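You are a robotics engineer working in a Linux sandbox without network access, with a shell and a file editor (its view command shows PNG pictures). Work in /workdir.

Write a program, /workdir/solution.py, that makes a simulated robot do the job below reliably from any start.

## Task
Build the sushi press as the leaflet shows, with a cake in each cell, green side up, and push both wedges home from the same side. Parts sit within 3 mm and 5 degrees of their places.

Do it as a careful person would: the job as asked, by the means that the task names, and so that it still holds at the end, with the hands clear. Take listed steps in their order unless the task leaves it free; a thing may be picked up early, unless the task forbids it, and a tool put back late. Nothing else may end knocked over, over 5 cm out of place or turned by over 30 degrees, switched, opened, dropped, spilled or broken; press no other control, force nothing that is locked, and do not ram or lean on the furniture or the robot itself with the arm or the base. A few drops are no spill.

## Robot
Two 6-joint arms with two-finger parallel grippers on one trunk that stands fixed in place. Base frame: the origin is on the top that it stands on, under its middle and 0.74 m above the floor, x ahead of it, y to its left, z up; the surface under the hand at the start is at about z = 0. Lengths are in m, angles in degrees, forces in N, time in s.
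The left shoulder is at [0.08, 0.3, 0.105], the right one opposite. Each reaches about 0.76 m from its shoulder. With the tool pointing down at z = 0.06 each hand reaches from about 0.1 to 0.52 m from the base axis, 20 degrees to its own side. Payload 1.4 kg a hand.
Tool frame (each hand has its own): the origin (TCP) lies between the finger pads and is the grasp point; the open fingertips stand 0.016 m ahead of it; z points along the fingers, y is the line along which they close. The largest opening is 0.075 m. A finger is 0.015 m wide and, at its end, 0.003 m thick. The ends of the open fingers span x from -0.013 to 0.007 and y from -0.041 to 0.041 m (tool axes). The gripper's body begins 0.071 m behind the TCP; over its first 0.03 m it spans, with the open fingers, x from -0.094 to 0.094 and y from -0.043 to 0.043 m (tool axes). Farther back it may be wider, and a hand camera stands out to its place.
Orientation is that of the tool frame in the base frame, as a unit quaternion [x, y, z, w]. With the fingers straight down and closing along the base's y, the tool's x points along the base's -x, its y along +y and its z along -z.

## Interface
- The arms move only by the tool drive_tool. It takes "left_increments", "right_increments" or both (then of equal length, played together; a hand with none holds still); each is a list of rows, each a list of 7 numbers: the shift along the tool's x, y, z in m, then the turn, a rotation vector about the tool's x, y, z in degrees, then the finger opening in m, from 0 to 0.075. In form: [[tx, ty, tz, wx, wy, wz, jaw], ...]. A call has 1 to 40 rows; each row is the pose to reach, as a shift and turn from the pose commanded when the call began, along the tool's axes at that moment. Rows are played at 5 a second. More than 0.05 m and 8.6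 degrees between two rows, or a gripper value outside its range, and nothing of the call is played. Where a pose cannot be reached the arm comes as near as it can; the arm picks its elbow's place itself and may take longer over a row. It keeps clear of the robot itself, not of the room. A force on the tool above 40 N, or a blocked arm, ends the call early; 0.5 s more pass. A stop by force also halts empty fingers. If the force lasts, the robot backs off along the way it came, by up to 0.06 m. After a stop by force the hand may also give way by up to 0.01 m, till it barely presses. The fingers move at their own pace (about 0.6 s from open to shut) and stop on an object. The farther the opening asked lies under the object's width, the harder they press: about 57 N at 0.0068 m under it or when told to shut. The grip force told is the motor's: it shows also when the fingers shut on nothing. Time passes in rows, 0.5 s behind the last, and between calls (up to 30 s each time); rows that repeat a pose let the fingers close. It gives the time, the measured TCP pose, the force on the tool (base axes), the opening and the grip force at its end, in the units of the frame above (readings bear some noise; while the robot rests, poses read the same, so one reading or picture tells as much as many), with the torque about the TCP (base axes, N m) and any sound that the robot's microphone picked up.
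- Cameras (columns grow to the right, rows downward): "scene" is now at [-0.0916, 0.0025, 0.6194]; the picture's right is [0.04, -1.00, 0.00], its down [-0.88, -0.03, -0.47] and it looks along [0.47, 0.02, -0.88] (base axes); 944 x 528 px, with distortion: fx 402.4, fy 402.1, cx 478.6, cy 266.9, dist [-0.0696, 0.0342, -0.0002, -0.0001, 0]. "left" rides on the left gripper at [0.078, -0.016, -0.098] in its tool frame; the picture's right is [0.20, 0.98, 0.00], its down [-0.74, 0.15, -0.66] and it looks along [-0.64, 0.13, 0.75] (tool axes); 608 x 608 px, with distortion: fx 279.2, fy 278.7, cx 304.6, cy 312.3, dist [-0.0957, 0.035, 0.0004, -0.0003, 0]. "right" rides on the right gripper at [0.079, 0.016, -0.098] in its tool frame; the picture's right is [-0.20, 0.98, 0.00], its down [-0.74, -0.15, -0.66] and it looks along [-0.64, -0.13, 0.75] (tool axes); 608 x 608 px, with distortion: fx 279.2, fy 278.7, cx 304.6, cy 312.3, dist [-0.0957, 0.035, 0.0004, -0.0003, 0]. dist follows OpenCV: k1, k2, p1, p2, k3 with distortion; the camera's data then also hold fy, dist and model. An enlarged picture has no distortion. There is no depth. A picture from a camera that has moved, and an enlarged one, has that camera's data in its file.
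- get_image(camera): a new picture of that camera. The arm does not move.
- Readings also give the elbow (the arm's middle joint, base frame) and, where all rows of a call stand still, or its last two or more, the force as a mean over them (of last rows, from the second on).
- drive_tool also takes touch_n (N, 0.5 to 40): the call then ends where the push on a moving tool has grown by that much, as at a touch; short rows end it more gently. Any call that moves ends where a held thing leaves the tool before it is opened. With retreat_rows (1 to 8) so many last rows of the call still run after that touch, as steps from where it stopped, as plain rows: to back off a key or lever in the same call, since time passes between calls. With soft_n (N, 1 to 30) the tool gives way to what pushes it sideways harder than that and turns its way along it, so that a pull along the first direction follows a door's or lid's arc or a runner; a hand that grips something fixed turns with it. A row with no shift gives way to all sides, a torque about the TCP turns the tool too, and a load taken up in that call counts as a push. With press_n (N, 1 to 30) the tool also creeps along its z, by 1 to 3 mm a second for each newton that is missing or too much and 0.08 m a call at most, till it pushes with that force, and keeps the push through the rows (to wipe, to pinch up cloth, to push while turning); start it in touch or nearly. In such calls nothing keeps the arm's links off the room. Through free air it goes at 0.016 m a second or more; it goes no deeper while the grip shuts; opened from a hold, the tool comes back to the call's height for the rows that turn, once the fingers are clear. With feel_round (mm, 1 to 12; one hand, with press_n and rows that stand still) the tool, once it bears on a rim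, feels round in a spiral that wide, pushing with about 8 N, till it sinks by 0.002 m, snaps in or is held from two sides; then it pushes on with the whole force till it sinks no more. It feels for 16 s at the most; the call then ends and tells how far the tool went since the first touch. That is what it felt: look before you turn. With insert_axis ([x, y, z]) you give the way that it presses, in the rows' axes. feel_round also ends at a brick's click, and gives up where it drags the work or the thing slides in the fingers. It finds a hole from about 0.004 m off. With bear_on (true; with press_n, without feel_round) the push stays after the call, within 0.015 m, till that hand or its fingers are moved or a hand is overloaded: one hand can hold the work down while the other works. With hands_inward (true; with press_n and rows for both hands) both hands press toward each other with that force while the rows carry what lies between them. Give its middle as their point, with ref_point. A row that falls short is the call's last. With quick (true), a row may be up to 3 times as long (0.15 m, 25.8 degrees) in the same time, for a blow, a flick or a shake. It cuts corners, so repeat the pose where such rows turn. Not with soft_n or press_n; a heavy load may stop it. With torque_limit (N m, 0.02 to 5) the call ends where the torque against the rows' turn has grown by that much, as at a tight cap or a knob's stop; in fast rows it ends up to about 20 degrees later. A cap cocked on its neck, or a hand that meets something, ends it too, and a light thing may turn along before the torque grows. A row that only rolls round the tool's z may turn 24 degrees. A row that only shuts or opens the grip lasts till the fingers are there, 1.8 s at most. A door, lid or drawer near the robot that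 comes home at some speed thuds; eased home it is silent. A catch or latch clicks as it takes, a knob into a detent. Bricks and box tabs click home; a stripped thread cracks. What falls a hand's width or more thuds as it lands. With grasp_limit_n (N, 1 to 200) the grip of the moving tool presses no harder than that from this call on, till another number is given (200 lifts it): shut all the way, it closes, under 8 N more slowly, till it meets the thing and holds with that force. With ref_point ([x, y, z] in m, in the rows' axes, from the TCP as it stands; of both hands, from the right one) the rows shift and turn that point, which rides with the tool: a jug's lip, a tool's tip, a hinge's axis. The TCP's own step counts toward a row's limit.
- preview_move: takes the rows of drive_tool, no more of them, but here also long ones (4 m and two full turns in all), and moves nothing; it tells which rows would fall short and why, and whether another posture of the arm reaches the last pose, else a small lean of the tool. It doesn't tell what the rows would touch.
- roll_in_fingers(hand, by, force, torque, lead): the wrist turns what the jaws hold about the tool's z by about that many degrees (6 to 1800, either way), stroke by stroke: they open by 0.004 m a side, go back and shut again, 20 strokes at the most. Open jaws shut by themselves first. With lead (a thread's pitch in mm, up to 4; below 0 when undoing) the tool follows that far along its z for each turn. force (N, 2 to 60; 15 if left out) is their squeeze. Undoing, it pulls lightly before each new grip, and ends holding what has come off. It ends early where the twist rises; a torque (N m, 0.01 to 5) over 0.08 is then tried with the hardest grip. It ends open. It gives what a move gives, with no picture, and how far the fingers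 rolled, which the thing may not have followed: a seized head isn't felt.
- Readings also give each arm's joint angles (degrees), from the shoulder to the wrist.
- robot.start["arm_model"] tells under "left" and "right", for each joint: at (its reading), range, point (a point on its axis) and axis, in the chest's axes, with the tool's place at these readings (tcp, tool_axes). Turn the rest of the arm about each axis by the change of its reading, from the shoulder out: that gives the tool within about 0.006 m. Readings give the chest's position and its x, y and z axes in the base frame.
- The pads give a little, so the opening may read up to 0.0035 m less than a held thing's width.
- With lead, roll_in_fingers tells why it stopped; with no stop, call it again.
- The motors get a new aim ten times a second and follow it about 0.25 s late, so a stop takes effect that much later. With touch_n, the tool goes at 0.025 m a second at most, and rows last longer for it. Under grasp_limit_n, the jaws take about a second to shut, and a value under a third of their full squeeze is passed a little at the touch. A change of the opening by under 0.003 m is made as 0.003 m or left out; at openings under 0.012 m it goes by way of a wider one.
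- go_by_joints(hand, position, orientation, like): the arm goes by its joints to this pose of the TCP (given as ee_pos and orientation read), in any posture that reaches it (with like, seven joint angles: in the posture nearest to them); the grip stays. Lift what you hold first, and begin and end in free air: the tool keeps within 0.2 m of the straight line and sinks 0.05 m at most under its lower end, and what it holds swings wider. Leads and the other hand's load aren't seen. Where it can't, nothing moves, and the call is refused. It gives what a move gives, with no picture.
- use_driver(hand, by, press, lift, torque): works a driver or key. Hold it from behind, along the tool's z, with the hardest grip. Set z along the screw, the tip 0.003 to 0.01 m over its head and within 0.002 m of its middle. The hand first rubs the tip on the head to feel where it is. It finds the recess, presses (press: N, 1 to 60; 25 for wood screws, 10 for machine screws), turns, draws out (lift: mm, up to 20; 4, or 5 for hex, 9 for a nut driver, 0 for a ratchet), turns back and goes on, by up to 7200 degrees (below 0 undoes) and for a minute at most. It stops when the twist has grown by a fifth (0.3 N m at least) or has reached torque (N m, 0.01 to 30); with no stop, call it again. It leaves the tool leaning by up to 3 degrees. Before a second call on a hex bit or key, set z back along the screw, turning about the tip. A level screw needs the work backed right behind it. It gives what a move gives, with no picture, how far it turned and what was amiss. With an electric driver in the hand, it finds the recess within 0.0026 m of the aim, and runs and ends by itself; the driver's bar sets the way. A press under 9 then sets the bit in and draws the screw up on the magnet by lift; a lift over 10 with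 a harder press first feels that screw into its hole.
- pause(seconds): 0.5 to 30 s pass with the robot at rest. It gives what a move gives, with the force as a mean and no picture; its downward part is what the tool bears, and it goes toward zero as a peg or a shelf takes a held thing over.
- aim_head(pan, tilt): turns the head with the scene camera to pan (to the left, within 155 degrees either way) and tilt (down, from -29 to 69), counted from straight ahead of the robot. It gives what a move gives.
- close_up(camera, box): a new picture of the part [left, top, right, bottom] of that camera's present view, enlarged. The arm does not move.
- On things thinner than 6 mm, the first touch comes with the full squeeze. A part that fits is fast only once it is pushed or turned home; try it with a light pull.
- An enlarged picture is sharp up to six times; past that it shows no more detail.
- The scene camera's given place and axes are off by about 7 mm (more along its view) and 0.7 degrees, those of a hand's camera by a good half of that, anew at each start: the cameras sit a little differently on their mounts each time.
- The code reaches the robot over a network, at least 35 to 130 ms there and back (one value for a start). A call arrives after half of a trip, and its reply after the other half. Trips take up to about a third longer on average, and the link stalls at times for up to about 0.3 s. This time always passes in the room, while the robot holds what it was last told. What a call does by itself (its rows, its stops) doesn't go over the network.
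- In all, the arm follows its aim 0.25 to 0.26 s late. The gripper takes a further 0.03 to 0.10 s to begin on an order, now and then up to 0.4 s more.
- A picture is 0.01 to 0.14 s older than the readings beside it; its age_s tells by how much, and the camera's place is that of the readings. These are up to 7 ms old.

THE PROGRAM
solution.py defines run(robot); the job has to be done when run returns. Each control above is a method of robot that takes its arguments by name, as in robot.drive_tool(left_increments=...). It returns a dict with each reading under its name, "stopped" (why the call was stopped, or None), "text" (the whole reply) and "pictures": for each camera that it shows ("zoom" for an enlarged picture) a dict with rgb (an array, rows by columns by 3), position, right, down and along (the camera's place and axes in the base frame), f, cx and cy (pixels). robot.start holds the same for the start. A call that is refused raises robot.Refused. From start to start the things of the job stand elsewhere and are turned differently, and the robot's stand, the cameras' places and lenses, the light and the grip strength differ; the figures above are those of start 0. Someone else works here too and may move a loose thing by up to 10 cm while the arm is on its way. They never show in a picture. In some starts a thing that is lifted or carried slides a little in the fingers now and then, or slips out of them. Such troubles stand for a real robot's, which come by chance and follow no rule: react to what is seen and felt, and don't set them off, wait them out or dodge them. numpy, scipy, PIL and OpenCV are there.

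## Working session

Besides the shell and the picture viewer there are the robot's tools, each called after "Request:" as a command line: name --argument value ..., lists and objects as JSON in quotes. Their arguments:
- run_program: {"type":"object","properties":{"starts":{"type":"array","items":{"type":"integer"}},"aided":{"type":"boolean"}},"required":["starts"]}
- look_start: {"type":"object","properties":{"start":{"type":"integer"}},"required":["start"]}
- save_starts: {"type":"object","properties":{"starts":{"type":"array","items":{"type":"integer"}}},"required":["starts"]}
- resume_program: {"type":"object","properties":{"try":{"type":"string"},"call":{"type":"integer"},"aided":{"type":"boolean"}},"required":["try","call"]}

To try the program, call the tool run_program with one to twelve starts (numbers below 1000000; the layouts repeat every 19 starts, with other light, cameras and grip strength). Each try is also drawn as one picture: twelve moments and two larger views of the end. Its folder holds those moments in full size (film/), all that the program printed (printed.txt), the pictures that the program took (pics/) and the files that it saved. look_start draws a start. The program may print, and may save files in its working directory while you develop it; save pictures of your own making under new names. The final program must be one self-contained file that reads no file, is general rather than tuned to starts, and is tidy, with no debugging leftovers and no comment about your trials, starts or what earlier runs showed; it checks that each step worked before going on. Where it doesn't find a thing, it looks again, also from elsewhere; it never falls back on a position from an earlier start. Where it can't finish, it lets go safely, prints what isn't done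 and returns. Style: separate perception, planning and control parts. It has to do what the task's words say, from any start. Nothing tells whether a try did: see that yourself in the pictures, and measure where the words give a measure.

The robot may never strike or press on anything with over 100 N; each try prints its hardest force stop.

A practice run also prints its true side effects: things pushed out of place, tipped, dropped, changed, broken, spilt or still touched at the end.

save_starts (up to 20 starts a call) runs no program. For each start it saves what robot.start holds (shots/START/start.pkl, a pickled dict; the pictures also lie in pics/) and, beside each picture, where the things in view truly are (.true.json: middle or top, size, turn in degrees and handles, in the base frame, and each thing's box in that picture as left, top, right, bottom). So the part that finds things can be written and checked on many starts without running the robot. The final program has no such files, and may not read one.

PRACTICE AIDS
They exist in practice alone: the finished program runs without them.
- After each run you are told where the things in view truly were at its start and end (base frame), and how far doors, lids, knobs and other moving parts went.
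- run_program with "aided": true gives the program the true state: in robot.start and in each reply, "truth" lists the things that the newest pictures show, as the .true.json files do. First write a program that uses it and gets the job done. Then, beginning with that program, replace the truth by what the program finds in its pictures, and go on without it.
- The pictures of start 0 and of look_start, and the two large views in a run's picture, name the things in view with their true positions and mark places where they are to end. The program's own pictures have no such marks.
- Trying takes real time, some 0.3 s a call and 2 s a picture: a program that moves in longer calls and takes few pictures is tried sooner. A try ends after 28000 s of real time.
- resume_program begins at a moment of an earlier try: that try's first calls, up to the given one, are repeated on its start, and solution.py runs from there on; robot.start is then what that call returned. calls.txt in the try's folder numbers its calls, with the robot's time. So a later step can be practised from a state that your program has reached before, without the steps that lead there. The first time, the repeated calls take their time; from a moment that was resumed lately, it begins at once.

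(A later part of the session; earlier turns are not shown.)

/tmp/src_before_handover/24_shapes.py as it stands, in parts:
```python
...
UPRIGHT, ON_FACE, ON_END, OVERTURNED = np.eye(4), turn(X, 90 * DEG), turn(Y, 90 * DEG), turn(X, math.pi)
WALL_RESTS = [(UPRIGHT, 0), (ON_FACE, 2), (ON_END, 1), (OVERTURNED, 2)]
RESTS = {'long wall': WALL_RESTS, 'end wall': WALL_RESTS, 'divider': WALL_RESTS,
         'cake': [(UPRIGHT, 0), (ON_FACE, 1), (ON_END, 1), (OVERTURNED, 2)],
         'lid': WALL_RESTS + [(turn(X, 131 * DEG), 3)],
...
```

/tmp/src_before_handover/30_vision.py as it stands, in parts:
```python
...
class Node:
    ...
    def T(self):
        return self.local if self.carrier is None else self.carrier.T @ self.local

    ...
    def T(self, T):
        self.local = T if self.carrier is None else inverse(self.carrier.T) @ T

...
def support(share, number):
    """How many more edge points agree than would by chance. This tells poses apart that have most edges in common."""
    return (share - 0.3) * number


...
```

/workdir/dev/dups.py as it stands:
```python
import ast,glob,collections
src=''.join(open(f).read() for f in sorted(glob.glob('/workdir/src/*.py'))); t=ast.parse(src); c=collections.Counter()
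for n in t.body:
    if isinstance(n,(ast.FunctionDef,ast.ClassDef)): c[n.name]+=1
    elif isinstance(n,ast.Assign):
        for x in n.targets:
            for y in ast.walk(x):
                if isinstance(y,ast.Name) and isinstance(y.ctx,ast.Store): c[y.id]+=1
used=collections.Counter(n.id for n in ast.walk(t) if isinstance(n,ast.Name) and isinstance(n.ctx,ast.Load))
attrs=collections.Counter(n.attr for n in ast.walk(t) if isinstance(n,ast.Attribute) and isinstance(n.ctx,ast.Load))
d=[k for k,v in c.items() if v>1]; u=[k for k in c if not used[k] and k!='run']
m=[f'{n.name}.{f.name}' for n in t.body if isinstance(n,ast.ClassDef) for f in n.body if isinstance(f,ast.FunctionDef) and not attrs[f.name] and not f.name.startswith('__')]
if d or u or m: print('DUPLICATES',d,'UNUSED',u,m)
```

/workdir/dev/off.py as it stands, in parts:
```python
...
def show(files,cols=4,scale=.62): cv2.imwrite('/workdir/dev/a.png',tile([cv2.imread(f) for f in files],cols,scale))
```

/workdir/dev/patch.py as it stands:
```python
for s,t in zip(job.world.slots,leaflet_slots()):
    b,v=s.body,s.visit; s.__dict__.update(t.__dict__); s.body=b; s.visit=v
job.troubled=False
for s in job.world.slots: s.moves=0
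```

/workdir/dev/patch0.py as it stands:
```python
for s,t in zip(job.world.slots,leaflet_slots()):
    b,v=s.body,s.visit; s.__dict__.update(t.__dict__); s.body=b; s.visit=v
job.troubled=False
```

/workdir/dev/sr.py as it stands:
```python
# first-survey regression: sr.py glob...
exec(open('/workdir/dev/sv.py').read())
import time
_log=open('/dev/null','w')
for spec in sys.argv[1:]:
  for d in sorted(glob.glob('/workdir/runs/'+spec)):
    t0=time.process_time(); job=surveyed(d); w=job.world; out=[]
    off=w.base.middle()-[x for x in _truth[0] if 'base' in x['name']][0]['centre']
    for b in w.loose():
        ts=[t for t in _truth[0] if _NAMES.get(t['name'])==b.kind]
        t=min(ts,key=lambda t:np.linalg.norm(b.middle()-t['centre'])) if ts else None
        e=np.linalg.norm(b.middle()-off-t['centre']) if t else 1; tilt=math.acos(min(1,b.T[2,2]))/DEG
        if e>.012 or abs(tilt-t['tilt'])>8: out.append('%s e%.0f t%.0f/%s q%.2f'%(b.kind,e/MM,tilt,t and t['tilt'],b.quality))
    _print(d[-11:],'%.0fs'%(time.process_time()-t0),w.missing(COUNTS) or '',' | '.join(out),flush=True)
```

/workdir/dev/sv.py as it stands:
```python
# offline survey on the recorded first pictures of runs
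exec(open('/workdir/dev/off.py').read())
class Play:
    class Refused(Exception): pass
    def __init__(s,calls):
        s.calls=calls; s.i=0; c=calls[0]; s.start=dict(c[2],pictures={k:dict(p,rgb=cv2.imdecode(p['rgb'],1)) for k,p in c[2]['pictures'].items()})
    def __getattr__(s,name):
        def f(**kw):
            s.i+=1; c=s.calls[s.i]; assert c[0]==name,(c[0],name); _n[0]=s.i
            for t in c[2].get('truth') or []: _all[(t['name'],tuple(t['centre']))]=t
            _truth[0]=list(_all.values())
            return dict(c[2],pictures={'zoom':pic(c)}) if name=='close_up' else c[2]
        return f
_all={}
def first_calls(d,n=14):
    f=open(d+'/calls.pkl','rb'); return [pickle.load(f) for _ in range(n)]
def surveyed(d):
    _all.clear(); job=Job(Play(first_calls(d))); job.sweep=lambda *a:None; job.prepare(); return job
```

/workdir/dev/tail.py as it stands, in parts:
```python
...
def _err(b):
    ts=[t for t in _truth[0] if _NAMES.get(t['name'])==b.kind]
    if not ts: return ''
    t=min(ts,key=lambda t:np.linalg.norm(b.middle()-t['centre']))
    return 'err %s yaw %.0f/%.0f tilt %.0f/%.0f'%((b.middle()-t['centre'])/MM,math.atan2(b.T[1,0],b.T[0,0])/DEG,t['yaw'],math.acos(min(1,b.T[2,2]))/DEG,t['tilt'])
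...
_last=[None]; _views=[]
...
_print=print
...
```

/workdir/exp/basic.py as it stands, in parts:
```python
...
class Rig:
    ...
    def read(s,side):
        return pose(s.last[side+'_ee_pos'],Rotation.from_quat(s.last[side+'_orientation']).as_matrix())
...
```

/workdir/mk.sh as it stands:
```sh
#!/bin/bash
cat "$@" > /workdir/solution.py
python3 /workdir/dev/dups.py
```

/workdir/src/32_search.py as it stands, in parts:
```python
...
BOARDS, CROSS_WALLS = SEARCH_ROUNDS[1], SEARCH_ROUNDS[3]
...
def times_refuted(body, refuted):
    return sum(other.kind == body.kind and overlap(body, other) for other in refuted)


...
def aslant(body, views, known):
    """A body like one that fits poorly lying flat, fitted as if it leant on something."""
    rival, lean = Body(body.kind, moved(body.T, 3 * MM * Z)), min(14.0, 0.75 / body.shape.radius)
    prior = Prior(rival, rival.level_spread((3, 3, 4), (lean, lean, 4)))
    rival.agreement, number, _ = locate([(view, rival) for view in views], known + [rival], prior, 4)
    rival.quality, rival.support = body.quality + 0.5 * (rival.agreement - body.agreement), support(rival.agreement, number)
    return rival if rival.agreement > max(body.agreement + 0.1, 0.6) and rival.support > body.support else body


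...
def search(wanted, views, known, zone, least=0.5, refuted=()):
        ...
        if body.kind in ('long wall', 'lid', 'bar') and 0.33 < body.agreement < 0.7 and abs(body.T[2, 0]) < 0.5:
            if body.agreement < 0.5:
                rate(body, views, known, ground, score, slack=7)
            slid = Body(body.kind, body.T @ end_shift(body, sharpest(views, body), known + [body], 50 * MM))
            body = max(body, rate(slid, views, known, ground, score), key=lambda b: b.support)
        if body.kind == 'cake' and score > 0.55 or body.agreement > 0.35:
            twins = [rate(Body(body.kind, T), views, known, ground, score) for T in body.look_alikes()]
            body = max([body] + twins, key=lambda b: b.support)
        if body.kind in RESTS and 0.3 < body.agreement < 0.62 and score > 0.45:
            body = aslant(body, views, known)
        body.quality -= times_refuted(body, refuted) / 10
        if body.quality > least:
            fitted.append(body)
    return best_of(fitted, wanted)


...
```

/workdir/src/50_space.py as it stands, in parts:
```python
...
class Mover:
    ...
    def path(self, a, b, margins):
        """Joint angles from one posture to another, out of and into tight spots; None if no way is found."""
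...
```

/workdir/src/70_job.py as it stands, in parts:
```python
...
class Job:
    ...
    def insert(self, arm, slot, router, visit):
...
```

```bash
cd /workdir && for d in 045_start23 048_start32; do grep -A19 -m1 "survey:" runs/$d/dev.txt | cut -c14-140; done; cat /tmp/s1.txt | tail -2
```

```text
   survey: missing {} cam [-1.1 -0.7  1.3 -0.6  0.1 -0.2]
       base        q0.63 [382.9   5.3  70.2] tilt 0 err [0.9 5.3 0.2] yaw -92/-92 tilt 0/0
       mould board q0.62 [372.8 299.9   4. ] tilt 0 
       cake board  q0.57 [ 368.7 -287.8    4. ] tilt 0 
       leaflet     q0.00 [618.3  18.1 135. ] tilt 1 
       bar         q0.78 [ 370.1 -396.1   14.5] tilt 0 err [ 5.1  3.9 -0.5] yaw 1/0 tilt 0/0
       cake        q0.72 [ 501.  -171.8   19.6] tilt 2 err [ 6.   5.2 -3.4] yaw 125/125 tilt 2/0
       long wall   q0.69 [331.  301.9  29.9] tilt 0 err [-1.   4.9 -0.1] yaw 87/-93 tilt 0/0
       cake        q0.68 [252.   -0.1  14.8] tilt 0 err [ 2.   3.9 -0.2] yaw 107/-73 tilt 0/0
       long wall   q0.68 [273.1 304.8  30. ] tilt 0 err [-0.9  4.8  0. ] yaw 87/-93 tilt 0/0
       lid         q0.64 [ 346.7 -249.9   27. ] tilt 0 err [ 3.7  4.1 -0. ] yaw 90/-90 tilt 0/0
       cake        q0.63 [ 236.8 -468.7   14.7] tilt 0 err [ 5.8  2.3 -0.3] yaw -109/-109 tilt 0/0
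       end wall    q0.75 [440.7 495.8  19. ] tilt 0 err [-2.3  5.8 -0. ] yaw 146/-34 tilt 0/0
       end wall    q0.75 [471.3 190.9  28.3] tilt 1 err [-1.7  4.9  1.3] yaw 23/-157 tilt 1/0
       divider     q0.65 [429.7 267.1  26.6] tilt 0 err [-0.3  6.1 -0.4] yaw 177/-3 tilt 0/0
       divider     q0.63 [432.7 327.1  26.3] tilt 0 err [-0.3  6.1 -0.7] yaw 177/-3 tilt 0/0
       wedge       q0.74 [ 502.2 -256.    17.1] tilt 1 err [ 4.2  6.  -0.9] yaw 65/64 tilt 1/0
       wedge       q0.66 [ 167.5 -149.3    9.9] tilt 1 err [ 2.5  3.7 -0.1] yaw 62/61 tilt 1/0
 PICK far long wall left w10 tilt 15 cam-low jaw 28 g1.9 c0.0 drop None at [333.7 357.4  48.1] 
     check False 0.70/612 [0. 0. 0. 0. 0. 0.]
   survey: missing {'cake': 1, 'wedge': 1} cam [ -0.2  -2.1 -10.1  -0.4   0.1  -0.1]
       base        q0.67 [ 379.2 -240.9   70.2] tilt 0 err [ 4.2 -0.9  0.2] yaw -90/-90 tilt 0/0
       mould board q0.77 [389.9  57.4   4. ] tilt 0 
       cake board  q0.67 [ 372.2 -543.8    4. ] tilt 0 err [ 7.2 -1.8  0. ] yaw 90/-90 tilt 0/0
       leaflet     q0.00 [ 624.  -224.6  137.4] tilt 2 
       bar         q0.71 [ 388.  -693.5   14.5] tilt 6 err [8.  0.5 1.5] yaw 16/16 tilt 6/6
       long wall   q0.71 [289.3  51.1  29.6] tilt 0 err [ 2.3 -0.9 -0.4] yaw 93/-87 tilt 0/0
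       cake        q0.69 [ 493.1 -320.    14.8] tilt 0 err [ 7.1 -1.  -0.2] yaw -117/-117 tilt 0/0
       cake        q0.68 [ 270.9 -242.8   14.7] tilt 0 err [ 4.9 -1.8 -0.3] yaw -86/-87 tilt 0/0
       long wall   q0.64 [131.5 120.8 102.9] tilt 90 err [-155.5   68.8   72.9] yaw 174/-87 tilt 90/0
       lid         q0.60 [ 353.2 -520.8   27. ] tilt 0 err [ 7.2 -1.8 -0. ] yaw 101/101 tilt 0/0
       divider     q0.82 [418.3  27.3  57.9] tilt 90 err [-28.7  -2.7  30.9] yaw 92/3 tilt 90/0
       end wall    q0.76 [ 212.4 -174.    19.1] tilt 1 err [ 3.4 -2.   0.1] yaw 103/-77 tilt 1/0
       divider     q0.70 [446.3  90.4  27. ] tilt 0 err [2.3 0.4 0. ] yaw 3/3 tilt 0/0
       end wall    q0.50 [364.7  -0.   12.4] tilt 89 err [155.7 172.   -6.6] yaw -87/-77 tilt 89/0
       wedge       q0.70 [ 489.  -171.6   10. ] tilt 1 err [ 5.   0.4 -0. ] yaw 34/33 tilt 1/0
     check False 0.69/866 [0. 0. 0. 0. 0. 0.]
     press right True 0.78/829 cam moved [4.1 2.9 2.1 1.8 0.1 0.5] mount [ 0.2 -0.1  0.5] sd [2.9 2.9 2.9]
     check False 0.70/681 [-0.3  1.4  0.   0.  -0.   0.5]
     press right True 0.70/875 cam moved [-4.7 -5.9 -0.1 -0.1 -0.6 -0.6] mount [-2.4 -1.7  1.1] sd [1.7 2.  2.6]
048_start20 34s  
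048_start21 43s {'bar': 1} 
```

```bash
cd /workdir && cat > /tmp/t.py <<'EOF'
exec(open('/workdir/dev/sv.py').read())
_asl=aslant
def aslant(b,v,k):
    r=_asl(b,v,k)
    if r is not b: _print('      aslant',b.kind,'%.2f -> %s'%(b.agreement,_last[0]),'|',_err(b),'|',_err(r))
    return r
job=surveyed('/workdir/runs/'+sys.argv[1])
fs=sorted(glob.glob('/tmp/off/ov/*survey*')); show([fs[0],fs[1],fs[2],fs[3]],2,.8)
EOF
python3 /tmp/t.py 048_start32 | cut -c1-170
```

```text
      aslant long wall 0.55 -> 0.66/906 | err [-159.9   67.6   73. ] yaw 131/-87 tilt 90/0 | err [-157.    68.9   74.8] yaw -174/-87 tilt 91/0
      aslant end wall 0.50 -> 0.62/512 | err [ 269.8 -107.2    8. ] yaw -176/31 tilt 179/0 | err [ 271.3 -109.9   13.6] yaw -175/31 tilt 149/0
      aslant end wall 0.47 -> 0.61/633 | err [154.8 172.5  -6.3] yaw -87/-77 tilt 89/0 | err [153.8 172.8  -5.4] yaw -90/-77 tilt 84/0
      aslant divider 0.42 -> 0.74/456 | err [-81.7 -29.3 -16.1] yaw -89/3 tilt 90/0 | err [-83.3 -29.3 -16.6] yaw -91/3 tilt 102/0
  39   16 #10   survey: missing {'cake': 1, 'wedge': 1} cam [ -0.8  -2.1 -10.6  -0.4   0.3  -0.2]
  39   16 #10       base        q0.67 [ 378.3 -241.6   70.2] tilt 0 err [ 3.3 -1.6  0.2] yaw -90/-90 tilt 0/0
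  39   16 #10       mould board q0.77 [388.3  56.6   4. ] tilt 0 
  39   16 #10       cake board  q0.67 [ 372.1 -545.2    4. ] tilt 0 err [ 7.1 -3.2  0. ] yaw 91/-90 tilt 0/0
  39   16 #10       leaflet     q0.00 [ 624.  -224.6  137.4] tilt 2 
  39   16 #10       bar         q0.71 [ 388.2 -695.4   14.9] tilt 6 err [ 8.2 -1.4  1.9] yaw 16/16 tilt 6/6
  39   16 #10       long wall   q0.71 [287.8  50.2  29.6] tilt 0 err [ 0.8 -1.8 -0.4] yaw 93/-87 tilt 0/0
  39   16 #10       cake        q0.69 [ 492.2 -320.8   14.8] tilt 0 err [ 6.2 -1.8 -0.2] yaw -117/-117 tilt 0/0
  39   16 #10       cake        q0.68 [ 270.  -243.8   14.7] tilt 0 err [ 4.  -2.8 -0.3] yaw -86/-87 tilt 0/0
  39   16 #10       long wall   q0.64 [130.2 120.  102.9] tilt 90 err [-156.8   68.    72.9] yaw -171/-87 tilt 90/0
  39   16 #10       lid         q0.60 [ 353.1 -522.3   27.1] tilt 0 err [ 7.1 -3.3  0.1] yaw 101/101 tilt 0/0
  39   16 #10       divider     q0.82 [416.6  26.6  57.7] tilt 90 err [-30.4  -3.4  30.7] yaw 93/3 tilt 90/0
  39   16 #10       end wall    q0.76 [ 211.4 -175.    19.2] tilt 1 err [ 2.4 -3.   0.2] yaw 103/-77 tilt 1/0
  39   16 #10       end wall    q0.70 [444.1  89.9  26.4] tilt 3 err [291.1 -48.1   7.4] yaw 5/31 tilt 3/0
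  39   16 #10       divider     q0.61 [364.9  -0.7   7.5] tilt 103 err [-82.1 -30.7 -19.5] yaw -91/3 tilt 103/0
  39   16 #10       wedge       q0.70 [ 487.6 -172.2   10. ] tilt 1 err [ 3.6 -0.2 -0. ] yaw 34/33 tilt 1/0
```

View /workdir/dev/a.png

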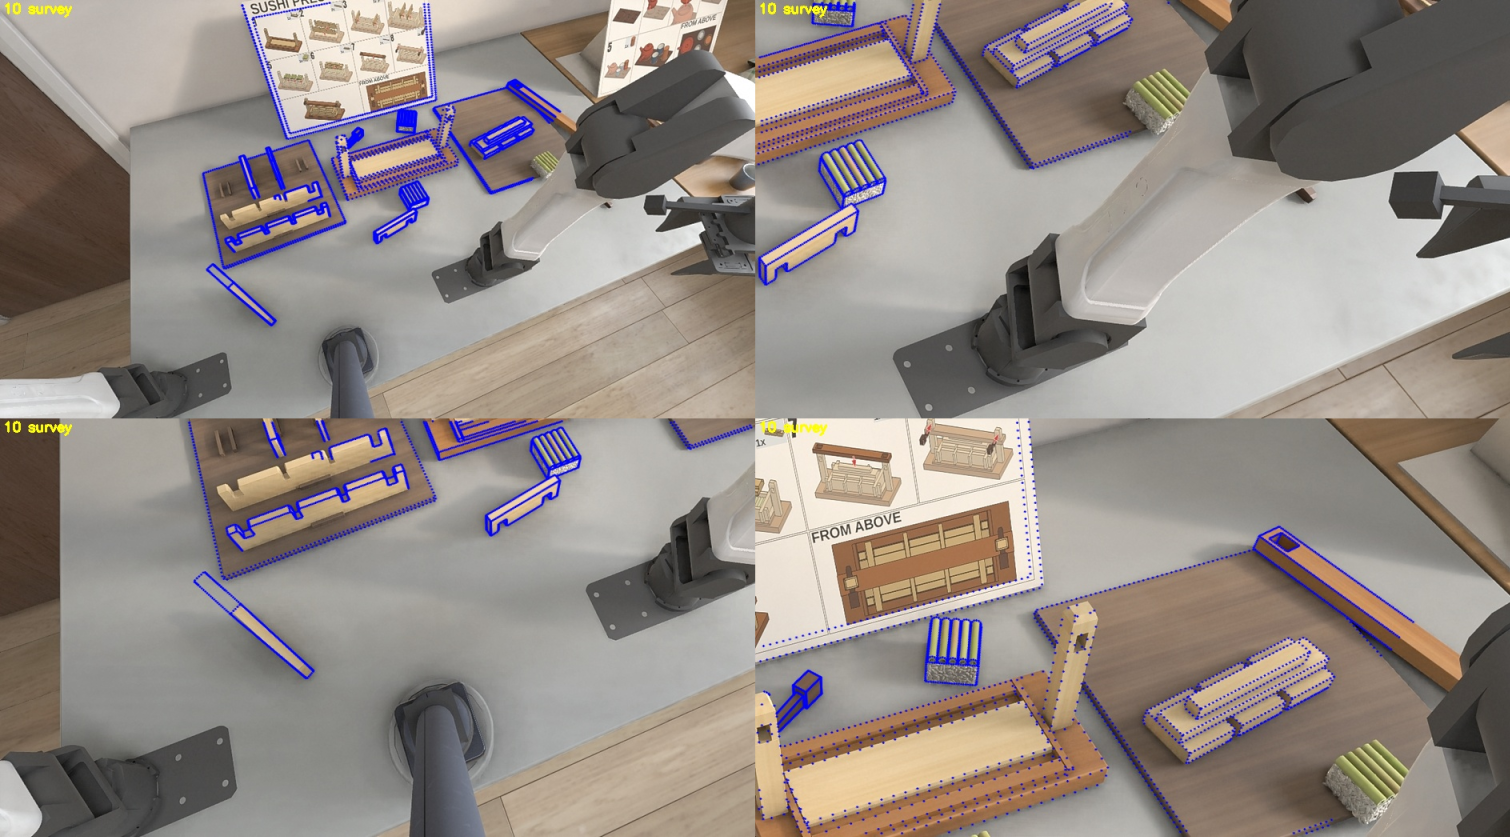

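```bash
cd /workdir && cat > /tmp/e5.py <<'EOF'
import sys; sys.path.insert(0,'dev'); from ed import *
sub('src/32_search.py',
'''    rival.quality, rival.support = body.quality + 0.5 * (rival.agreement - body.agreement), support(rival.agreement, number)
''','''    rival.support = support(rival.agreement, number)
''',
'''        if body.kind in RESTS and 0.3 < body.agreement < 0.62 and score > 0.45:
            body = aslant(body, views, known)
        body.quality -= times_refuted(body, refuted) / 10
''','''        if body.kind in RESTS and body.quality < least and body.agreement > 0.3 and score > 0.5:
            body = aslant(body, views, known)
            body.quality = least + 0.02 if body.agreement > 0.7 else 0.0
        on_end = body.kind in CROSS_WALLS and abs(body.T[2, 0]) > 0.9
        body.quality -= (times_refuted(body, refuted) + 1.5 * on_end) / 10
''')
sub('src/24_shapes.py','''WALL_RESTS = [(UPRIGHT, 0), (ON_FACE, 2), (ON_END, 1), (OVERTURNED, 2)]
RESTS = {'long wall': WALL_RESTS, 'end wall': WALL_RESTS, 'divider': WALL_RESTS,
''','''WALL_RESTS = [(UPRIGHT, 0), (ON_FACE, 2), (OVERTURNED, 2)]
RESTS = {'long wall': WALL_RESTS, 'end wall': WALL_RESTS + [(ON_END, 1)], 'divider': WALL_RESTS,
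''')
sub('src/32_search.py',"on_end = body.kind in CROSS_WALLS and abs","on_end = body.kind == 'end wall' and abs")
EOF
python3 /tmp/e5.py; export OMP_NUM_THREADS=1 OPENBLAS_NUM_THREADS=1; (python3 dev/sr.py '045_start2[34]' '048_start2*' '048_start3[4-9]' > /tmp/s1.txt 2>&1 &); timeout 570 python3 dev/sr.py '048_start3[0-3]' '051_start4[013]' > /tmp/s2.txt 2>&1; cat /tmp/s1.txt /tmp/s2.txt; python3 dev/rs.py long_wall,lid 2 123 | cut -c1-250
```

```text
045_start23 41s  
045_start24 31s  bar e52 t1/2 q0.49
048_start20 32s  
048_start21 36s {'bar': 1} 
048_start34 34s  lid e16 t179/0 q0.48
048_start35 37s {'wedge': 1} 
048_start30 38s  
048_start31 39s  wedge e5 t88/0 q0.49
048_start32 31s {'cake': 1, 'wedge': 1} 
048_start33 31s  bar e13 t2/6 q0.69 | cake e25 t90/9 q0.50
051_start40 31s {'bar': 1} 
051_start41 36s {'wedge': 1} 
051_start43 38s  bar e63 t0/2 q0.48
long wall 1 43 [182. 228.   5.] +y l w44 t0 g3.4 HO(c11.8 at [178. 117.  69.] t45/45 w10 pads [-56.   5.  22.] [ 0.  0. 32.] jaws 56 22) | OK c0.0 6s
long wall 1 43 [143. 239.   5.] +y l w11 t30 g7.8 | OK c1.7 2s
long wall 2 42 [241.  71.  22.] -z l w10 t15 g1.7 HO(c16.0 at [138.  20. 175.] t60/60 w10 pads [-54.   0.  28.] [-1.  0. 35.] jaws 22 32) | OK c2.9 7s
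long wall 2 45 [211. 420.  22.] -z l w10 t15 g0.6 HO(c16.3 at [139.  18. 206.] t60/60 w10 pads [0. 0. 9.] [ 1.  0. 35.] jaws 22 32) | OK c2.9 7s
lid 1 40 [ 292. -386.   35.] +y r w38 t15 g2.8 HO(c19.4 at [122.  76. 143.] t40/40 w16 pads [-50.  -1.  19.] [ 1.  0. 36.] jaws 50 38) | +z r w16 t0 g1.1 | OK c0.3 17s
lid 1 40 [ 180. -155.   27.] +y l w38 t0 g2.5 HO(c15.4 at [137. -80. 123.] t45/45 w16 pads [50. -4. 19.] [-25.   0.  34.] jaws 50 38) | OK c1.9 13s
lid 2 40 [ 253. -342.   27.] -z r w54 t15 g3.1 HO(c19.0 at [ 242. -114.  217.] t60/60 w16 pads [-54.   0.   1.] [29.  0. 39.] jaws 66 38) | OK c1.1 8s
lid 2 42 [217.  -2.  19.] -z r w54 t15 g1.5 HO(c16.9 at [136. -23. 193.] t60/60 w16 pads [-0.  0. 10.] [29.  0. 39.] jaws 66 38) | OK c1.1 12s
lid 3 40 [ 246. -438.   27.] +y r w38 t43 g3.3 HO(c19.9 at [177.  -1. 127.] t50/50 w16 pads [52.  8. 19.] [-24.   0.  34.] jaws 50 38) | +z r w16 t0 g1.1 | OK c0.3 15s
lid 3 45 [ 150. -201.   19.] +y l w38 t43 g3.3 HO(c19.6 at [126.   6. 122.] t49/49 w16 pads [52.  8. 19.] [-24.   0.  34.] jaws 50 38) | +z r w16 t15 g1.1 | OK c0.7 16s
```

```bash
cd /workdir && ./mk.sh src/*.py dev/tail.py; cp dev/patch0.py dev/patch.py
```

```text
(no output)
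```

Request:
run_program --starts '[57,64,65,66,67,55,50,51,54,56]' --aided true

```text
start 57: the program ran to its end; ended at 1349 s after 784 calls; force stops 0; side effects: none; picture: runs/055_start57/film.png
truly, at the start (base frame, m): sushi press base middle [0.328, 0.007, 0.07], turned -85.0 degrees; long mould wall middle [0.208, 0.323, 0.03], turned -89.0 degrees; thick end wall middle [0.151, 0.34, 0.005], turned -98.0 degrees; thin divider middle [0.366, 0.355, 0.027], turned 1.0 degrees; long mould wall middle [0.266, 0.324, 0.03], turned -89.0 degrees; thick end wall middle [0.505, 0.342, 0.019], turned 73.0 degrees; thin divider middle [0.367, 0.295, 0.027], turned 1.0 degrees; knotweed sushi cake middle [0.211, -0.082, 0.015], turned -108.0 degrees; knotweed sushi cake middle [0.177, -0.329, 0.023], turned -164.0 degrees; knotweed sushi cake middle [0.228, -0.48, 0.015], turned 92.0 degrees; pressing lid middle [0.301, -0.252, 0.027], turned -92.0 degrees; cross bar middle [0.318, -0.399, 0.015], turned -2.0 degrees; wedge middle [0.438, -0.075, 0.01], turned 171.0 degrees; wedge middle [0.232, -0.2, 0.018], turned 128.0 degrees; sushi cake board middle [0.322, -0.291, 0.004], turned -92.0 degrees; sushi mould board middle [0.308, 0.325, 0.008], turned -89.0 degrees
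truly, at the end (base frame, m): sushi press base middle [0.328, 0.007, 0.07], turned -85.0 degrees; long mould wall middle [0.295, 0.004, 0.044], turned 95.0 degrees; thick end wall middle [0.336, -0.079, 0.047], turned 5.0 degrees; thin divider middle [0.325, 0.035, 0.047], turned 5.0 degrees; long mould wall middle [0.361, 0.01, 0.044], turned -85.0 degrees; thick end wall middle [0.32, 0.092, 0.047], turned 5.0 degrees; thin divider middle [0.33, -0.021, 0.047], turned 5.0 degrees; pressing lid middle [0.327, 0.008, 0.077], turned -85.0 degrees; cross bar middle [0.328, 0.007, 0.103], turned 95.0 degrees; wedge middle [0.312, 0.129, 0.12], turned -85.0 degrees; wedge middle [0.334, -0.115, 0.12], turned -85.0 degrees; blue tea bowl middle [-0.023, -0.72, 0.023], turned -90.0 degrees; blue tea bowl middle [0.073, -0.688, 0.023], turned -90.0 degrees; side-handled teapot middle [0.028, -0.803, 0.031], turned -90.0 degrees; ringed tea tray middle [0.2, -0.795, 0.006], turned -90.0 degrees; copper tea caddy middle [0.073, -0.918, 0.034], turned -90.0 degrees
The far long wall stuck short of its place.
The middle cake stuck short of its place.
The right cake: the fingers met something on their way to the cake.
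The right cake: the fingers met something on their way to the cake.
The right cake: the fingers met something on their way to the cake.
The left wedge: the fingers met something on their way to the wedge.
The right wedge: the fingers did not close on the wedge as they should.
The press is built.
JUDGE OK wedges -1.1 -0.4

start 64: the program ran to its end; ended at 1273 s after 682 calls; force stops 0; side effects: none; picture: runs/055_start64/film.png
truly, at the start (base frame, m): sushi press base middle [0.375, -0.04, 0.07], turned -90.0 degrees; long mould wall middle [0.265, 0.262, 0.03], turned -90.0 degrees; thick end wall middle [0.617, 0.364, 0.019], turned -67.0 degrees; thin divider middle [0.423, 0.292, 0.027], turned 0.0 degrees; long mould wall middle [0.323, 0.262, 0.03], turned -90.0 degrees; thick end wall middle [0.384, 0.159, 0.027], turned -120.0 degrees; thin divider middle [0.423, 0.232, 0.027], turned 0.0 degrees; knotweed sushi cake middle [0.261, 0.0, 0.015], turned 151.0 degrees; knotweed sushi cake middle [0.231, -0.414, 0.023], turned -91.0 degrees; knotweed sushi cake middle [0.248, -0.218, 0.023], turned 135.0 degrees; pressing lid middle [0.36, -0.282, 0.027], turned 89.0 degrees; cross bar middle [0.397, -0.509, 0.012], turned 162.0 degrees; wedge middle [0.437, -0.249, 0.018], turned 61.0 degrees; wedge middle [0.511, -0.233, 0.018], turned -15.0 degrees; sushi mould board middle [0.365, 0.262, 0.008], turned -90.0 degrees; sushi cake board middle [0.365, -0.342, 0.004], turned -90.0 degrees
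truly, at the end (base frame, m): sushi press base middle [0.375, -0.04, 0.07], turned -90.0 degrees; long mould wall middle [0.408, -0.04, 0.044], turned -90.0 degrees; thick end wall middle [0.376, -0.126, 0.047], turned 0.0 degrees; thin divider middle [0.375, -0.068, 0.047], turned 0.0 degrees; long mould wall middle [0.342, -0.04, 0.044], turned 90.0 degrees; thick end wall middle [0.375, 0.046, 0.047], turned 180.0 degrees; thin divider middle [0.375, -0.012, 0.047], turned 0.0 degrees; pressing lid middle [0.376, -0.041, 0.077], turned 90.0 degrees; cross bar middle [0.375, -0.04, 0.103], turned -90.0 degrees; wedge middle [0.371, -0.162, 0.12], turned -90.0 degrees; wedge middle [0.371, 0.082, 0.12], turned -90.0 degrees; blue tea bowl middle [0.027, -0.77, 0.023], turned -90.0 degrees; blue tea bowl middle [0.123, -0.738, 0.023], turned -90.0 degrees; side-handled teapot middle [0.078, -0.853, 0.031], turned -90.0 degrees; ringed tea tray middle [0.25, -0.845, 0.006], turned -90.0 degrees
The right end wall: no end wall can be taken.
The right divider stuck short of its place.
The right wedge stuck short of its place.
The press is built.
JUDGE OK wedges 0.2 0.2

start 65: the program ran to its end; ended at 1112 s after 584 calls; force stops 0; side effects: none; picture: runs/055_start65/film.png
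truly, at the start (base frame, m): sushi press base middle [0.376, -0.029, 0.07], turned -90.0 degrees; long mould wall middle [0.288, 0.273, 0.03], turned -86.0 degrees; thick end wall middle [0.489, 0.453, 0.005], turned -161.0 degrees; thin divider middle [0.444, 0.313, 0.027], turned 4.0 degrees; long mould wall middle [0.346, 0.277, 0.03], turned -86.0 degrees; thick end wall middle [0.18, 0.079, 0.019], turned 2.0 degrees; thin divider middle [0.448, 0.253, 0.027], turned 4.0 degrees; knotweed sushi cake middle [0.206, -0.125, 0.015], turned 129.0 degrees; knotweed sushi cake middle [0.219, -0.292, 0.023], turned 180.0 degrees; knotweed sushi cake middle [0.436, -0.223, 0.023], turned 15.0 degrees; pressing lid middle [0.343, -0.304, 0.027], turned -90.0 degrees; cross bar middle [0.418, -0.518, 0.007], turned 6.0 degrees; wedge middle [0.233, -0.186, 0.01], turned 85.0 degrees; wedge middle [0.483, -0.435, 0.018], turned -126.0 degrees; sushi mould board middle [0.388, 0.28, 0.008], turned -86.0 degrees; sushi cake board middle [0.365, -0.342, 0.004], turned -90.0 degrees
truly, at the end (base frame, m): sushi press base middle [0.376, -0.029, 0.07], turned -90.0 degrees; long mould wall middle [0.343, -0.029, 0.044], turned 90.0 degrees; thick end wall middle [0.376, -0.115, 0.047], turned 0.0 degrees; thin divider middle [0.375, -0.057, 0.047], turned 0.0 degrees; long mould wall middle [0.409, -0.029, 0.044], turned -90.0 degrees; thick end wall middle [0.376, 0.057, 0.047], turned -180.0 degrees; thin divider middle [0.376, -0.001, 0.047], turned 0.0 degrees; pressing lid middle [0.376, -0.03, 0.077], turned -90.0 degrees; cross bar middle [0.376, -0.03, 0.103], turned 90.0 degrees; wedge middle [0.371, 0.092, 0.12], turned -90.0 degrees; wedge middle [0.372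, -0.152, 0.12], turned -90.0 degrees; blue tea bowl middle [0.027, -0.77, 0.023], turned -90.0 degrees; blue tea bowl middle [0.123, -0.738, 0.023], turned -90.0 degrees; side-handled teapot middle [0.078, -0.853, 0.031], turned -90.0 degrees; teapot lid middle [0.023, -0.955, 0.014], turned -90.0 degrees; ringed tea tray middle [0.25, -0.845, 0.006], turned -90.0 degrees
The press is built.
JUDGE OK wedges -0.8 0.2

start 66: the program ran to its end; ended at 1193 s after 670 calls; force stops 0; side effects: none; picture: runs/055_start66/film.png
truly, at the start (base frame, m): sushi press base middle [0.378, -0.033, 0.07], turned -97.0 degrees; long mould wall middle [0.266, 0.284, 0.03], turned -93.0 degrees; thick end wall middle [0.406, 0.435, 0.005], turned 175.0 degrees; thin divider middle [0.426, 0.305, 0.027], turned -3.0 degrees; long mould wall middle [0.324, 0.281, 0.03], turned -93.0 degrees; thick end wall middle [0.225, 0.064, 0.019], turned 21.0 degrees; thin divider middle [0.422, 0.245, 0.027], turned -3.0 degrees; knotweed sushi cake middle [0.255, -0.135, 0.015], turned 169.0 degrees; knotweed sushi cake middle [0.27, -0.338, 0.023], turned 78.0 degrees; knotweed sushi cake middle [0.138, -0.141, 0.015], turned 126.0 degrees; pressing lid middle [0.351, -0.295, 0.027], turned -91.0 degrees; cross bar middle [0.304, -0.545, 0.007], turned -173.0 degrees; wedge middle [0.494, -0.29, 0.018], turned 95.0 degrees; wedge middle [0.464, -0.365, 0.018], turned 135.0 degrees; sushi mould board middle [0.366, 0.278, 0.008], turned -93.0 degrees; sushi cake board middle [0.372, -0.333, 0.004], turned -91.0 degrees
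truly, at the end (base frame, m): sushi press base middle [0.378, -0.033, 0.07], turned -97.0 degrees; long mould wall middle [0.345, -0.028, 0.044], turned 83.0 degrees; thick end wall middle [0.389, 0.054, 0.047], turned 173.0 degrees; thin divider middle [0.381, -0.004, 0.047], turned -7.0 degrees; long mould wall middle [0.411, -0.036, 0.044], turned -97.0 degrees; thick end wall middle [0.367, -0.118, 0.047], turned -7.0 degrees; thin divider middle [0.375, -0.059, 0.047], turned -7.0 degrees; pressing lid middle [0.377, -0.032, 0.077], turned -97.0 degrees; cross bar middle [0.378, -0.033, 0.103], turned -97.0 degrees; wedge middle [0.389, 0.09, 0.12], turned -97.0 degrees; wedge middle [0.359, -0.153, 0.12], turned -97.0 degrees; blue tea bowl middle [0.027, -0.77, 0.023], turned -90.0 degrees; blue tea bowl middle [0.123, -0.738, 0.023], turned -90.0 degrees; side-handled teapot middle [0.078, -0.853, 0.031], turned -90.0 degrees; teapot lid middle [0.023, -0.955, 0.014], turned -90.0 degrees; ringed tea tray middle [0.25, -0.845, 0.006], turned -90.0 degrees
The bar: the bar has slipped from the fingers.
The left wedge stuck short of its place.
The right wedge stuck short of its place.
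The press is built.
JUDGE OK wedges 0.2 0.0

start 67: the program ran to its end; ended at 1017 s after 545 calls; force stops 0; side effects: none; picture: runs/055_start67/film.png
truly, at the start (base frame, m): sushi press base middle [0.375, -0.14, 0.07], turned -90.0 degrees; long mould wall middle [0.265, 0.162, 0.03], turned -90.0 degrees; thick end wall middle [0.346, 0.386, 0.019], turned -3.0 degrees; thin divider middle [0.423, 0.192, 0.027], turned 0.0 degrees; long mould wall middle [0.323, 0.162, 0.03], turned -90.0 degrees; thick end wall middle [0.238, 0.159, 0.027], turned 95.0 degrees; thin divider middle [0.423, 0.132, 0.027], turned 0.0 degrees; knotweed sushi cake middle [0.221, -0.068, 0.015], turned 37.0 degrees; knotweed sushi cake middle [0.207, -0.251, 0.015], turned 107.0 degrees; knotweed sushi cake middle [0.074, -0.467, 0.015], turned 22.0 degrees; pressing lid middle [0.343, -0.404, 0.027], turned -90.0 degrees; cross bar middle [0.48, -0.62, 0.007], turned -145.0 degrees; wedge middle [0.43, -0.395, 0.018], turned -105.0 degrees; wedge middle [0.53, -0.299, 0.007], turned -83.0 degrees; sushi mould board middle [0.365, 0.162, 0.008], turned -90.0 degrees; sushi cake board middle [0.365, -0.442, 0.004], turned -90.0 degrees
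truly, at the end (base frame, m): sushi press base middle [0.375, -0.14, 0.07], turned -90.0 degrees; long mould wall middle [0.343, -0.139, 0.044], turned -90.0 degrees; thick end wall middle [0.376, -0.054, 0.047], turned 0.0 degrees; thin divider middle [0.376, -0.111, 0.047], turned 0.0 degrees; long mould wall middle [0.409, -0.14, 0.044], turned -90.0 degrees; thick end wall middle [0.376, -0.225, 0.047], turned 0.0 degrees; thin divider middle [0.376, -0.168, 0.047], turned 0.0 degrees; pressing lid middle [0.377, -0.139, 0.077], turned -90.0 degrees; cross bar middle [0.375, -0.14, 0.103], turned -90.0 degrees; wedge middle [0.37, -0.261, 0.12], turned -90.0 degrees; wedge middle [0.371, -0.018, 0.12], turned -90.0 degrees; blue tea bowl middle [0.027, -0.87, 0.023], turned -90.0 degrees; blue tea bowl middle [0.123, -0.838, 0.023], turned -90.0 degrees; sushi cake board middle [0.365, -0.442, 0.004], turned -90.0 degrees
The right wedge stuck short of its place.
The press is built.
JUDGE OK wedges 0.2 -0.8

start 55: the program ran to its end; ended at 1338 s after 703 calls; force stops 0; side effects: none; picture: runs/055_start55/film.png
truly, at the start (base frame, m): sushi press base middle [0.328, -0.036, 0.07], turned -89.0 degrees; long mould wall middle [0.225, 0.268, 0.03], turned -91.0 degrees; thick end wall middle [0.442, 0.371, 0.027], turned 118.0 degrees; thin divider middle [0.384, 0.294, 0.027], turned -1.0 degrees; long mould wall middle [0.283, 0.267, 0.03], turned -91.0 degrees; thick end wall middle [0.303, 0.442, 0.005], turned -144.0 degrees; thin divider middle [0.383, 0.234, 0.027], turned -1.0 degrees; knotweed sushi cake middle [0.138, -0.232, 0.019], turned -30.0 degrees; knotweed sushi cake middle [0.209, -0.129, 0.015],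 turned 133.0 degrees; knotweed sushi cake middle [0.428, -0.227, 0.023], turned -101.0 degrees; pressing lid middle [0.293, -0.304, 0.027], turned -90.0 degrees; cross bar middle [0.315, -0.45, 0.015], turned 0.0 degrees; wedge middle [0.289, -0.515, 0.01], turned -106.0 degrees; wedge middle [0.465, -0.354, 0.018], turned -152.0 degrees; sushi cake board middle [0.315, -0.342, 0.004], turned -90.0 degrees; sushi mould board middle [0.325, 0.266, 0.008], turned -91.0 degrees
truly, at the end (base frame, m): sushi press base middle [0.38, -0.048, 0.07], turned -89.0 degrees; long mould wall middle [0.414, -0.047, 0.044], turned -89.0 degrees; thick end wall middle [0.38, 0.038, 0.047], turned 1.0 degrees; thin divider middle [0.381, -0.02, 0.047], turned 1.0 degrees; long mould wall middle [0.348, -0.048, 0.044], turned 91.0 degrees; thick end wall middle [0.383, -0.134, 0.047], turned 1.0 degrees; thin divider middle [0.382, -0.076, 0.047], turned 1.0 degrees; pressing lid middle [0.382, -0.049, 0.077], turned 91.0 degrees; cross bar middle [0.381, -0.048, 0.103], turned 91.0 degrees; wedge middle [0.378, -0.169, 0.12], turned -90.0 degrees; wedge middle [0.375, 0.074, 0.12], turned -89.0 degrees; blue tea bowl middle [0.073, -0.738, 0.023], turned -90.0 degrees; blue tea bowl middle [-0.023, -0.77, 0.023], turned -90.0 degrees; side-handled teapot middle [0.028, -0.853, 0.031], turned -90.0 degrees; sushi cake board middle [0.315, -0.342, 0.004], turned -90.0 degrees; ringed tea tray middle [0.2, -0.845, 0.006], turned -90.0 degrees
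The far long wall: the press is not to be seen.
The right end wall stuck short of its place.
The left divider: the divider has slipped from the fingers.
The press is built.
JUDGE OK wedges 1.4 0.1 {'sushi press base': [52.0, -12.0, 0.0]}

start 50: the program ran to its end; ended at 1045 s after 611 calls; force stops 0; side effects: none; picture: runs/055_start50/film.png
truly, at the start (base frame, m): sushi press base middle [0.379, -0.094, 0.07], turned -77.0 degrees; long mould wall middle [0.291, 0.202, 0.03], turned -89.0 degrees; thick end wall middle [0.553, 0.247, 0.023], turned -138.0 degrees; thin divider middle [0.449, 0.235, 0.027], turned 1.0 degrees; long mould wall middle [0.349, 0.203, 0.03], turned -89.0 degrees; thick end wall middle [0.246, 0.007, 0.019], turned 118.0 degrees; thin divider middle [0.45, 0.175, 0.027], turned 1.0 degrees; knotweed sushi cake middle [0.209, -0.205, 0.015], turned 1.0 degrees; knotweed sushi cake middle [0.276, -0.379, 0.023], turned -92.0 degrees; knotweed sushi cake middle [0.426, -0.587, 0.015], turned 58.0 degrees; pressing lid middle [0.343, -0.354, 0.027], turned -90.0 degrees; cross bar middle [0.365, -0.5, 0.015], turned 0.0 degrees; wedge middle [0.419, -0.301, 0.018], turned 149.0 degrees; wedge middle [0.497, -0.272, 0.018], turned 172.0 degrees; sushi mould board middle [0.391, 0.204, 0.008], turned -89.0 degrees; sushi cake board middle [0.365, -0.392, 0.004], turned -90.0 degrees
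truly, at the end (base frame, m): sushi press base middle [0.434, -0.088, 0.07], turned -75.0 degrees; long mould wall middle [0.402, -0.097, 0.044], turned -75.0 degrees; thick end wall middle [0.411, -0.006, 0.047], turned -165.0 degrees; thin divider middle [0.442, -0.115, 0.047], turned -165.0 degrees; long mould wall middle [0.466, -0.08, 0.044], turned -75.0 degrees; thick end wall middle [0.457, -0.171, 0.047], turned 15.0 degrees; thin divider middle [0.427, -0.061, 0.047], turned 15.0 degrees; knotweed sushi cake middle [0.431, -0.089, 0.043], turned -75.0 degrees; knotweed sushi cake middle [0.417, -0.035, 0.043], turned -74.0 degrees; pressing lid middle [0.435, -0.088, 0.077], turned -75.0 degrees; cross bar middle [0.434, -0.088, 0.103], turned -75.0 degrees; wedge middle [0.462, -0.207, 0.12], turned -75.0 degrees; wedge middle [0.398, 0.029, 0.12], turned -75.0 degrees; blue tea bowl middle [0.027, -0.82, 0.023], turned -90.0 degrees; blue tea bowl middle [0.123, -0.788, 0.023], turned -90.0 degrees; side-handled teapot middle [0.078, -0.903, 0.031], turned -90.0 degrees
Looking for the parts: the press has been moved.
The left wedge: the wedge has slipped from the fingers.
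The press is built.
JUDGE OK wedges -0.2 0.5 {'sushi press base': [55.0, 6.0, 0.0]}

start 51: the program ran to its end; ended at 957 s after 524 calls; force stops 0; side effects: none; picture: runs/055_start51/film.png
truly, at the start (base frame, m): sushi press base middle [0.375, -0.24, 0.07], turned -90.0 degrees; long mould wall middle [0.287, 0.052, 0.03], turned -87.0 degrees; thick end wall middle [0.153, 0.138, 0.019], turned 31.0 degrees; thin divider middle [0.444, 0.09, 0.027], turned 3.0 degrees; long mould wall middle [0.345, 0.055, 0.03], turned -87.0 degrees; thick end wall middle [0.209, -0.172, 0.019], turned -77.0 degrees; thin divider middle [0.447, 0.03, 0.027], turned 3.0 degrees; knotweed sushi cake middle [0.486, -0.319, 0.015], turned -117.0 degrees; knotweed sushi cake middle [0.266, -0.241, 0.015], turned -87.0 degrees; knotweed sushi cake middle [0.229, -0.564, 0.023], turned -83.0 degrees; pressing lid middle [0.346, -0.519, 0.027], turned 101.0 degrees; cross bar middle [0.38, -0.694, 0.013], turned 16.0 degrees; wedge middle [0.484, -0.172, 0.01], turned 33.0 degrees; wedge middle [0.114, -0.641, 0.01], turned 96.0 degrees; sushi press leaflet middle [0.641, -0.227, 0.133], turned -90.0 degrees; sushi mould board middle [0.387, 0.057, 0.008], turned -87.0 degrees
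truly, at the end (base frame, m): sushi press base middle [0.375, -0.24, 0.07], turned -90.0 degrees; long mould wall middle [0.408, -0.241, 0.044], turned 90.0 degrees; thick end wall middle [0.375, -0.155, 0.047], turned 0.0 degrees; thin divider middle [0.375, -0.269, 0.047], turned 0.0 degrees; long mould wall middle [0.342, -0.241, 0.044], turned -90.0 degrees; thick end wall middle [0.375, -0.326, 0.047], turned 180.0 degrees; thin divider middle [0.375, -0.213, 0.047], turned 0.0 degrees; pressing lid middle [0.375, -0.241, 0.077], turned 90.0 degrees; cross bar middle [0.375, -0.24, 0.103], turned 90.0 degrees; wedge middle [0.37, -0.362, 0.12], turned -90.0 degrees; wedge middle [0.371, -0.118, 0.12], turned -90.0 degrees; sushi cake board middle [0.365, -0.542, 0.004], turned -90.0 degrees; blue tea bowl middle [0.123, -0.938, 0.023], turned -90.0 degrees; blue tea bowl middle [0.027, -0.97, 0.023], turned -90.0 degrees
truly, parts that move: door lever turns from 0 (shut) to 40 (open) degrees: -0 at the start, -0 to -0 on the way, -0 at the end
The press is built.
JUDGE OK wedges 0.2 -0.8

start 54: the program ran to its end; ended at 1167 s after 616 calls; force stops 0; side effects: none; picture: runs/055_start54/film.png
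truly, at the start (base frame, m): sushi press base middle [0.327, -0.038, 0.07], turned -89.0 degrees; long mould wall middle [0.229, 0.27, 0.03], turned -88.0 degrees; thick end wall middle [0.344, 0.421, 0.025], turned -76.0 degrees; thin divider middle [0.386, 0.306, 0.027], turned 2.0 degrees; long mould wall middle [0.287, 0.272, 0.03], turned -88.0 degrees; thick end wall middle [0.216, -0.077, 0.019], turned -75.0 degrees; thin divider middle [0.388, 0.246, 0.027], turned 2.0 degrees; knotweed sushi cake middle [0.435, -0.195, 0.02], turned 161.0 degrees; knotweed sushi cake middle [0.105, -0.161, 0.015], turned -133.0 degrees; knotweed sushi cake middle [0.383, -0.27, 0.023], turned 2.0 degrees; pressing lid middle [0.299, -0.33, 0.027], turned -104.0 degrees; cross bar middle [0.315, -0.45, 0.015], turned 0.0 degrees; wedge middle [0.295, -0.53, 0.01], turned -80.0 degrees; wedge middle [0.068, -0.463, 0.01], turned 61.0 degrees; sushi mould board middle [0.329, 0.273, 0.008], turned -88.0 degrees; sushi cake board middle [0.315, -0.342, 0.004], turned -90.0 degrees
truly, at the end (base frame, m): sushi press base middle [0.331, -0.038, 0.07], turned -90.0 degrees; long mould wall middle [0.363, -0.037, 0.044], turned -90.0 degrees; thick end wall middle [0.33, 0.049, 0.047], turned -180.0 degrees; thin divider middle [0.331, -0.065, 0.047], turned 0.0 degrees; long mould wall middle [0.298, -0.037, 0.044], turned 90.0 degrees; thick end wall middle [0.331, -0.123, 0.047], turned -180.0 degrees; thin divider middle [0.331, -0.009, 0.047], turned 0.0 degrees; knotweed sushi cake middle [0.33, -0.038, 0.043], turned 89.0 degrees; pressing lid middle [0.331, -0.037, 0.077], turned -90.0 degrees; cross bar middle [0.331, -0.038, 0.103], turned 90.0 degrees; wedge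 middle [0.328, -0.159, 0.12], turned -90.0 degrees; wedge middle [0.325, 0.085, 0.12], turned -90.0 degrees; blue tea bowl middle [0.073, -0.738, 0.023], turned -90.0 degrees; blue tea bowl middle [-0.023, -0.77, 0.023], turned -90.0 degrees; side-handled teapot middle [0.028, -0.853, 0.031], turned -90.0 degrees; ringed tea tray middle [0.2, -0.845, 0.006], turned -90.0 degrees
The press is built.
JUDGE OK wedges -1.8 1.2 {'sushi press base': [3.0, 1.0, 0.0]}

start 56: the program ran to its end; ended at 1033 s after 589 calls; force stops 0; side effects: none; picture: runs/055_start56/film.png
truly, at the start (base frame, m): sushi press base middle [0.377, -0.033, 0.07], turned -87.0 degrees; long mould wall middle [0.266, 0.296, 0.03], turned -93.0 degrees; thick end wall middle [0.432, 0.404, 0.027], turned 1.0 degrees; thin divider middle [0.426, 0.316, 0.027], turned -3.0 degrees; long mould wall middle [0.324, 0.292, 0.03], turned -93.0 degrees; thick end wall middle [0.487, 0.118, 0.023], turned -77.0 degrees; thin divider middle [0.422, 0.257, 0.027], turned -3.0 degrees; knotweed sushi cake middle [0.201, -0.101, 0.015], turned -82.0 degrees; knotweed sushi cake middle [0.257, -0.326, 0.023], turned -92.0 degrees; knotweed sushi cake middle [0.147, -0.191, 0.015], turned 143.0 degrees; pressing lid middle [0.343, -0.304, 0.027], turned -90.0 degrees; cross bar middle [0.279, -0.519, 0.007], turned 155.0 degrees; wedge middle [0.486, -0.136, 0.01], turned 54.0 degrees; wedge middle [0.473, -0.347, 0.018], turned -123.0 degrees; sushi mould board middle [0.366, 0.29, 0.008], turned -93.0 degrees; sushi cake board middle [0.365, -0.342, 0.004], turned -90.0 degrees
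truly, at the end (base frame, m): sushi press base middle [0.377, -0.033, 0.07], turned -87.0 degrees; long mould wall middle [0.41, -0.031, 0.044], turned -87.0 degrees; thick end wall middle [0.373, 0.053, 0.047], turned 3.0 degrees; thin divider middle [0.379, -0.061, 0.047], turned 3.0 degrees; long mould wall middle [0.344, -0.035, 0.044], turned 93.0 degrees; thick end wall middle [0.382, -0.119, 0.047], turned 3.0 degrees; thin divider middle [0.375, -0.005, 0.047], turned 3.0 degrees; pressing lid middle [0.377, -0.033, 0.077], turned -87.0 degrees; cross bar middle [0.377, -0.033, 0.103], turned -87.0 degrees; wedge middle [0.367, 0.088, 0.12], turned -87.0 degrees; wedge middle [0.379, -0.154, 0.12], turned -87.0 degrees; blue tea bowl middle [0.027, -0.77, 0.023], turned -90.0 degrees; blue tea bowl middle [0.123, -0.738, 0.023], turned -90.0 degrees; side-handled teapot middle [0.078, -0.853, 0.031], turned -90.0 degrees; teapot lid middle [0.023, -0.955, 0.014], turned -90.0 degrees; ringed tea tray middle [0.25, -0.845, 0.006], turned -90.0 degrees
The left cake: the fingers did not close on the cake as they should.
The left wedge: the wedge has slipped from the fingers.
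The press is built.
JUDGE OK wedges 0.6 -0.1
```

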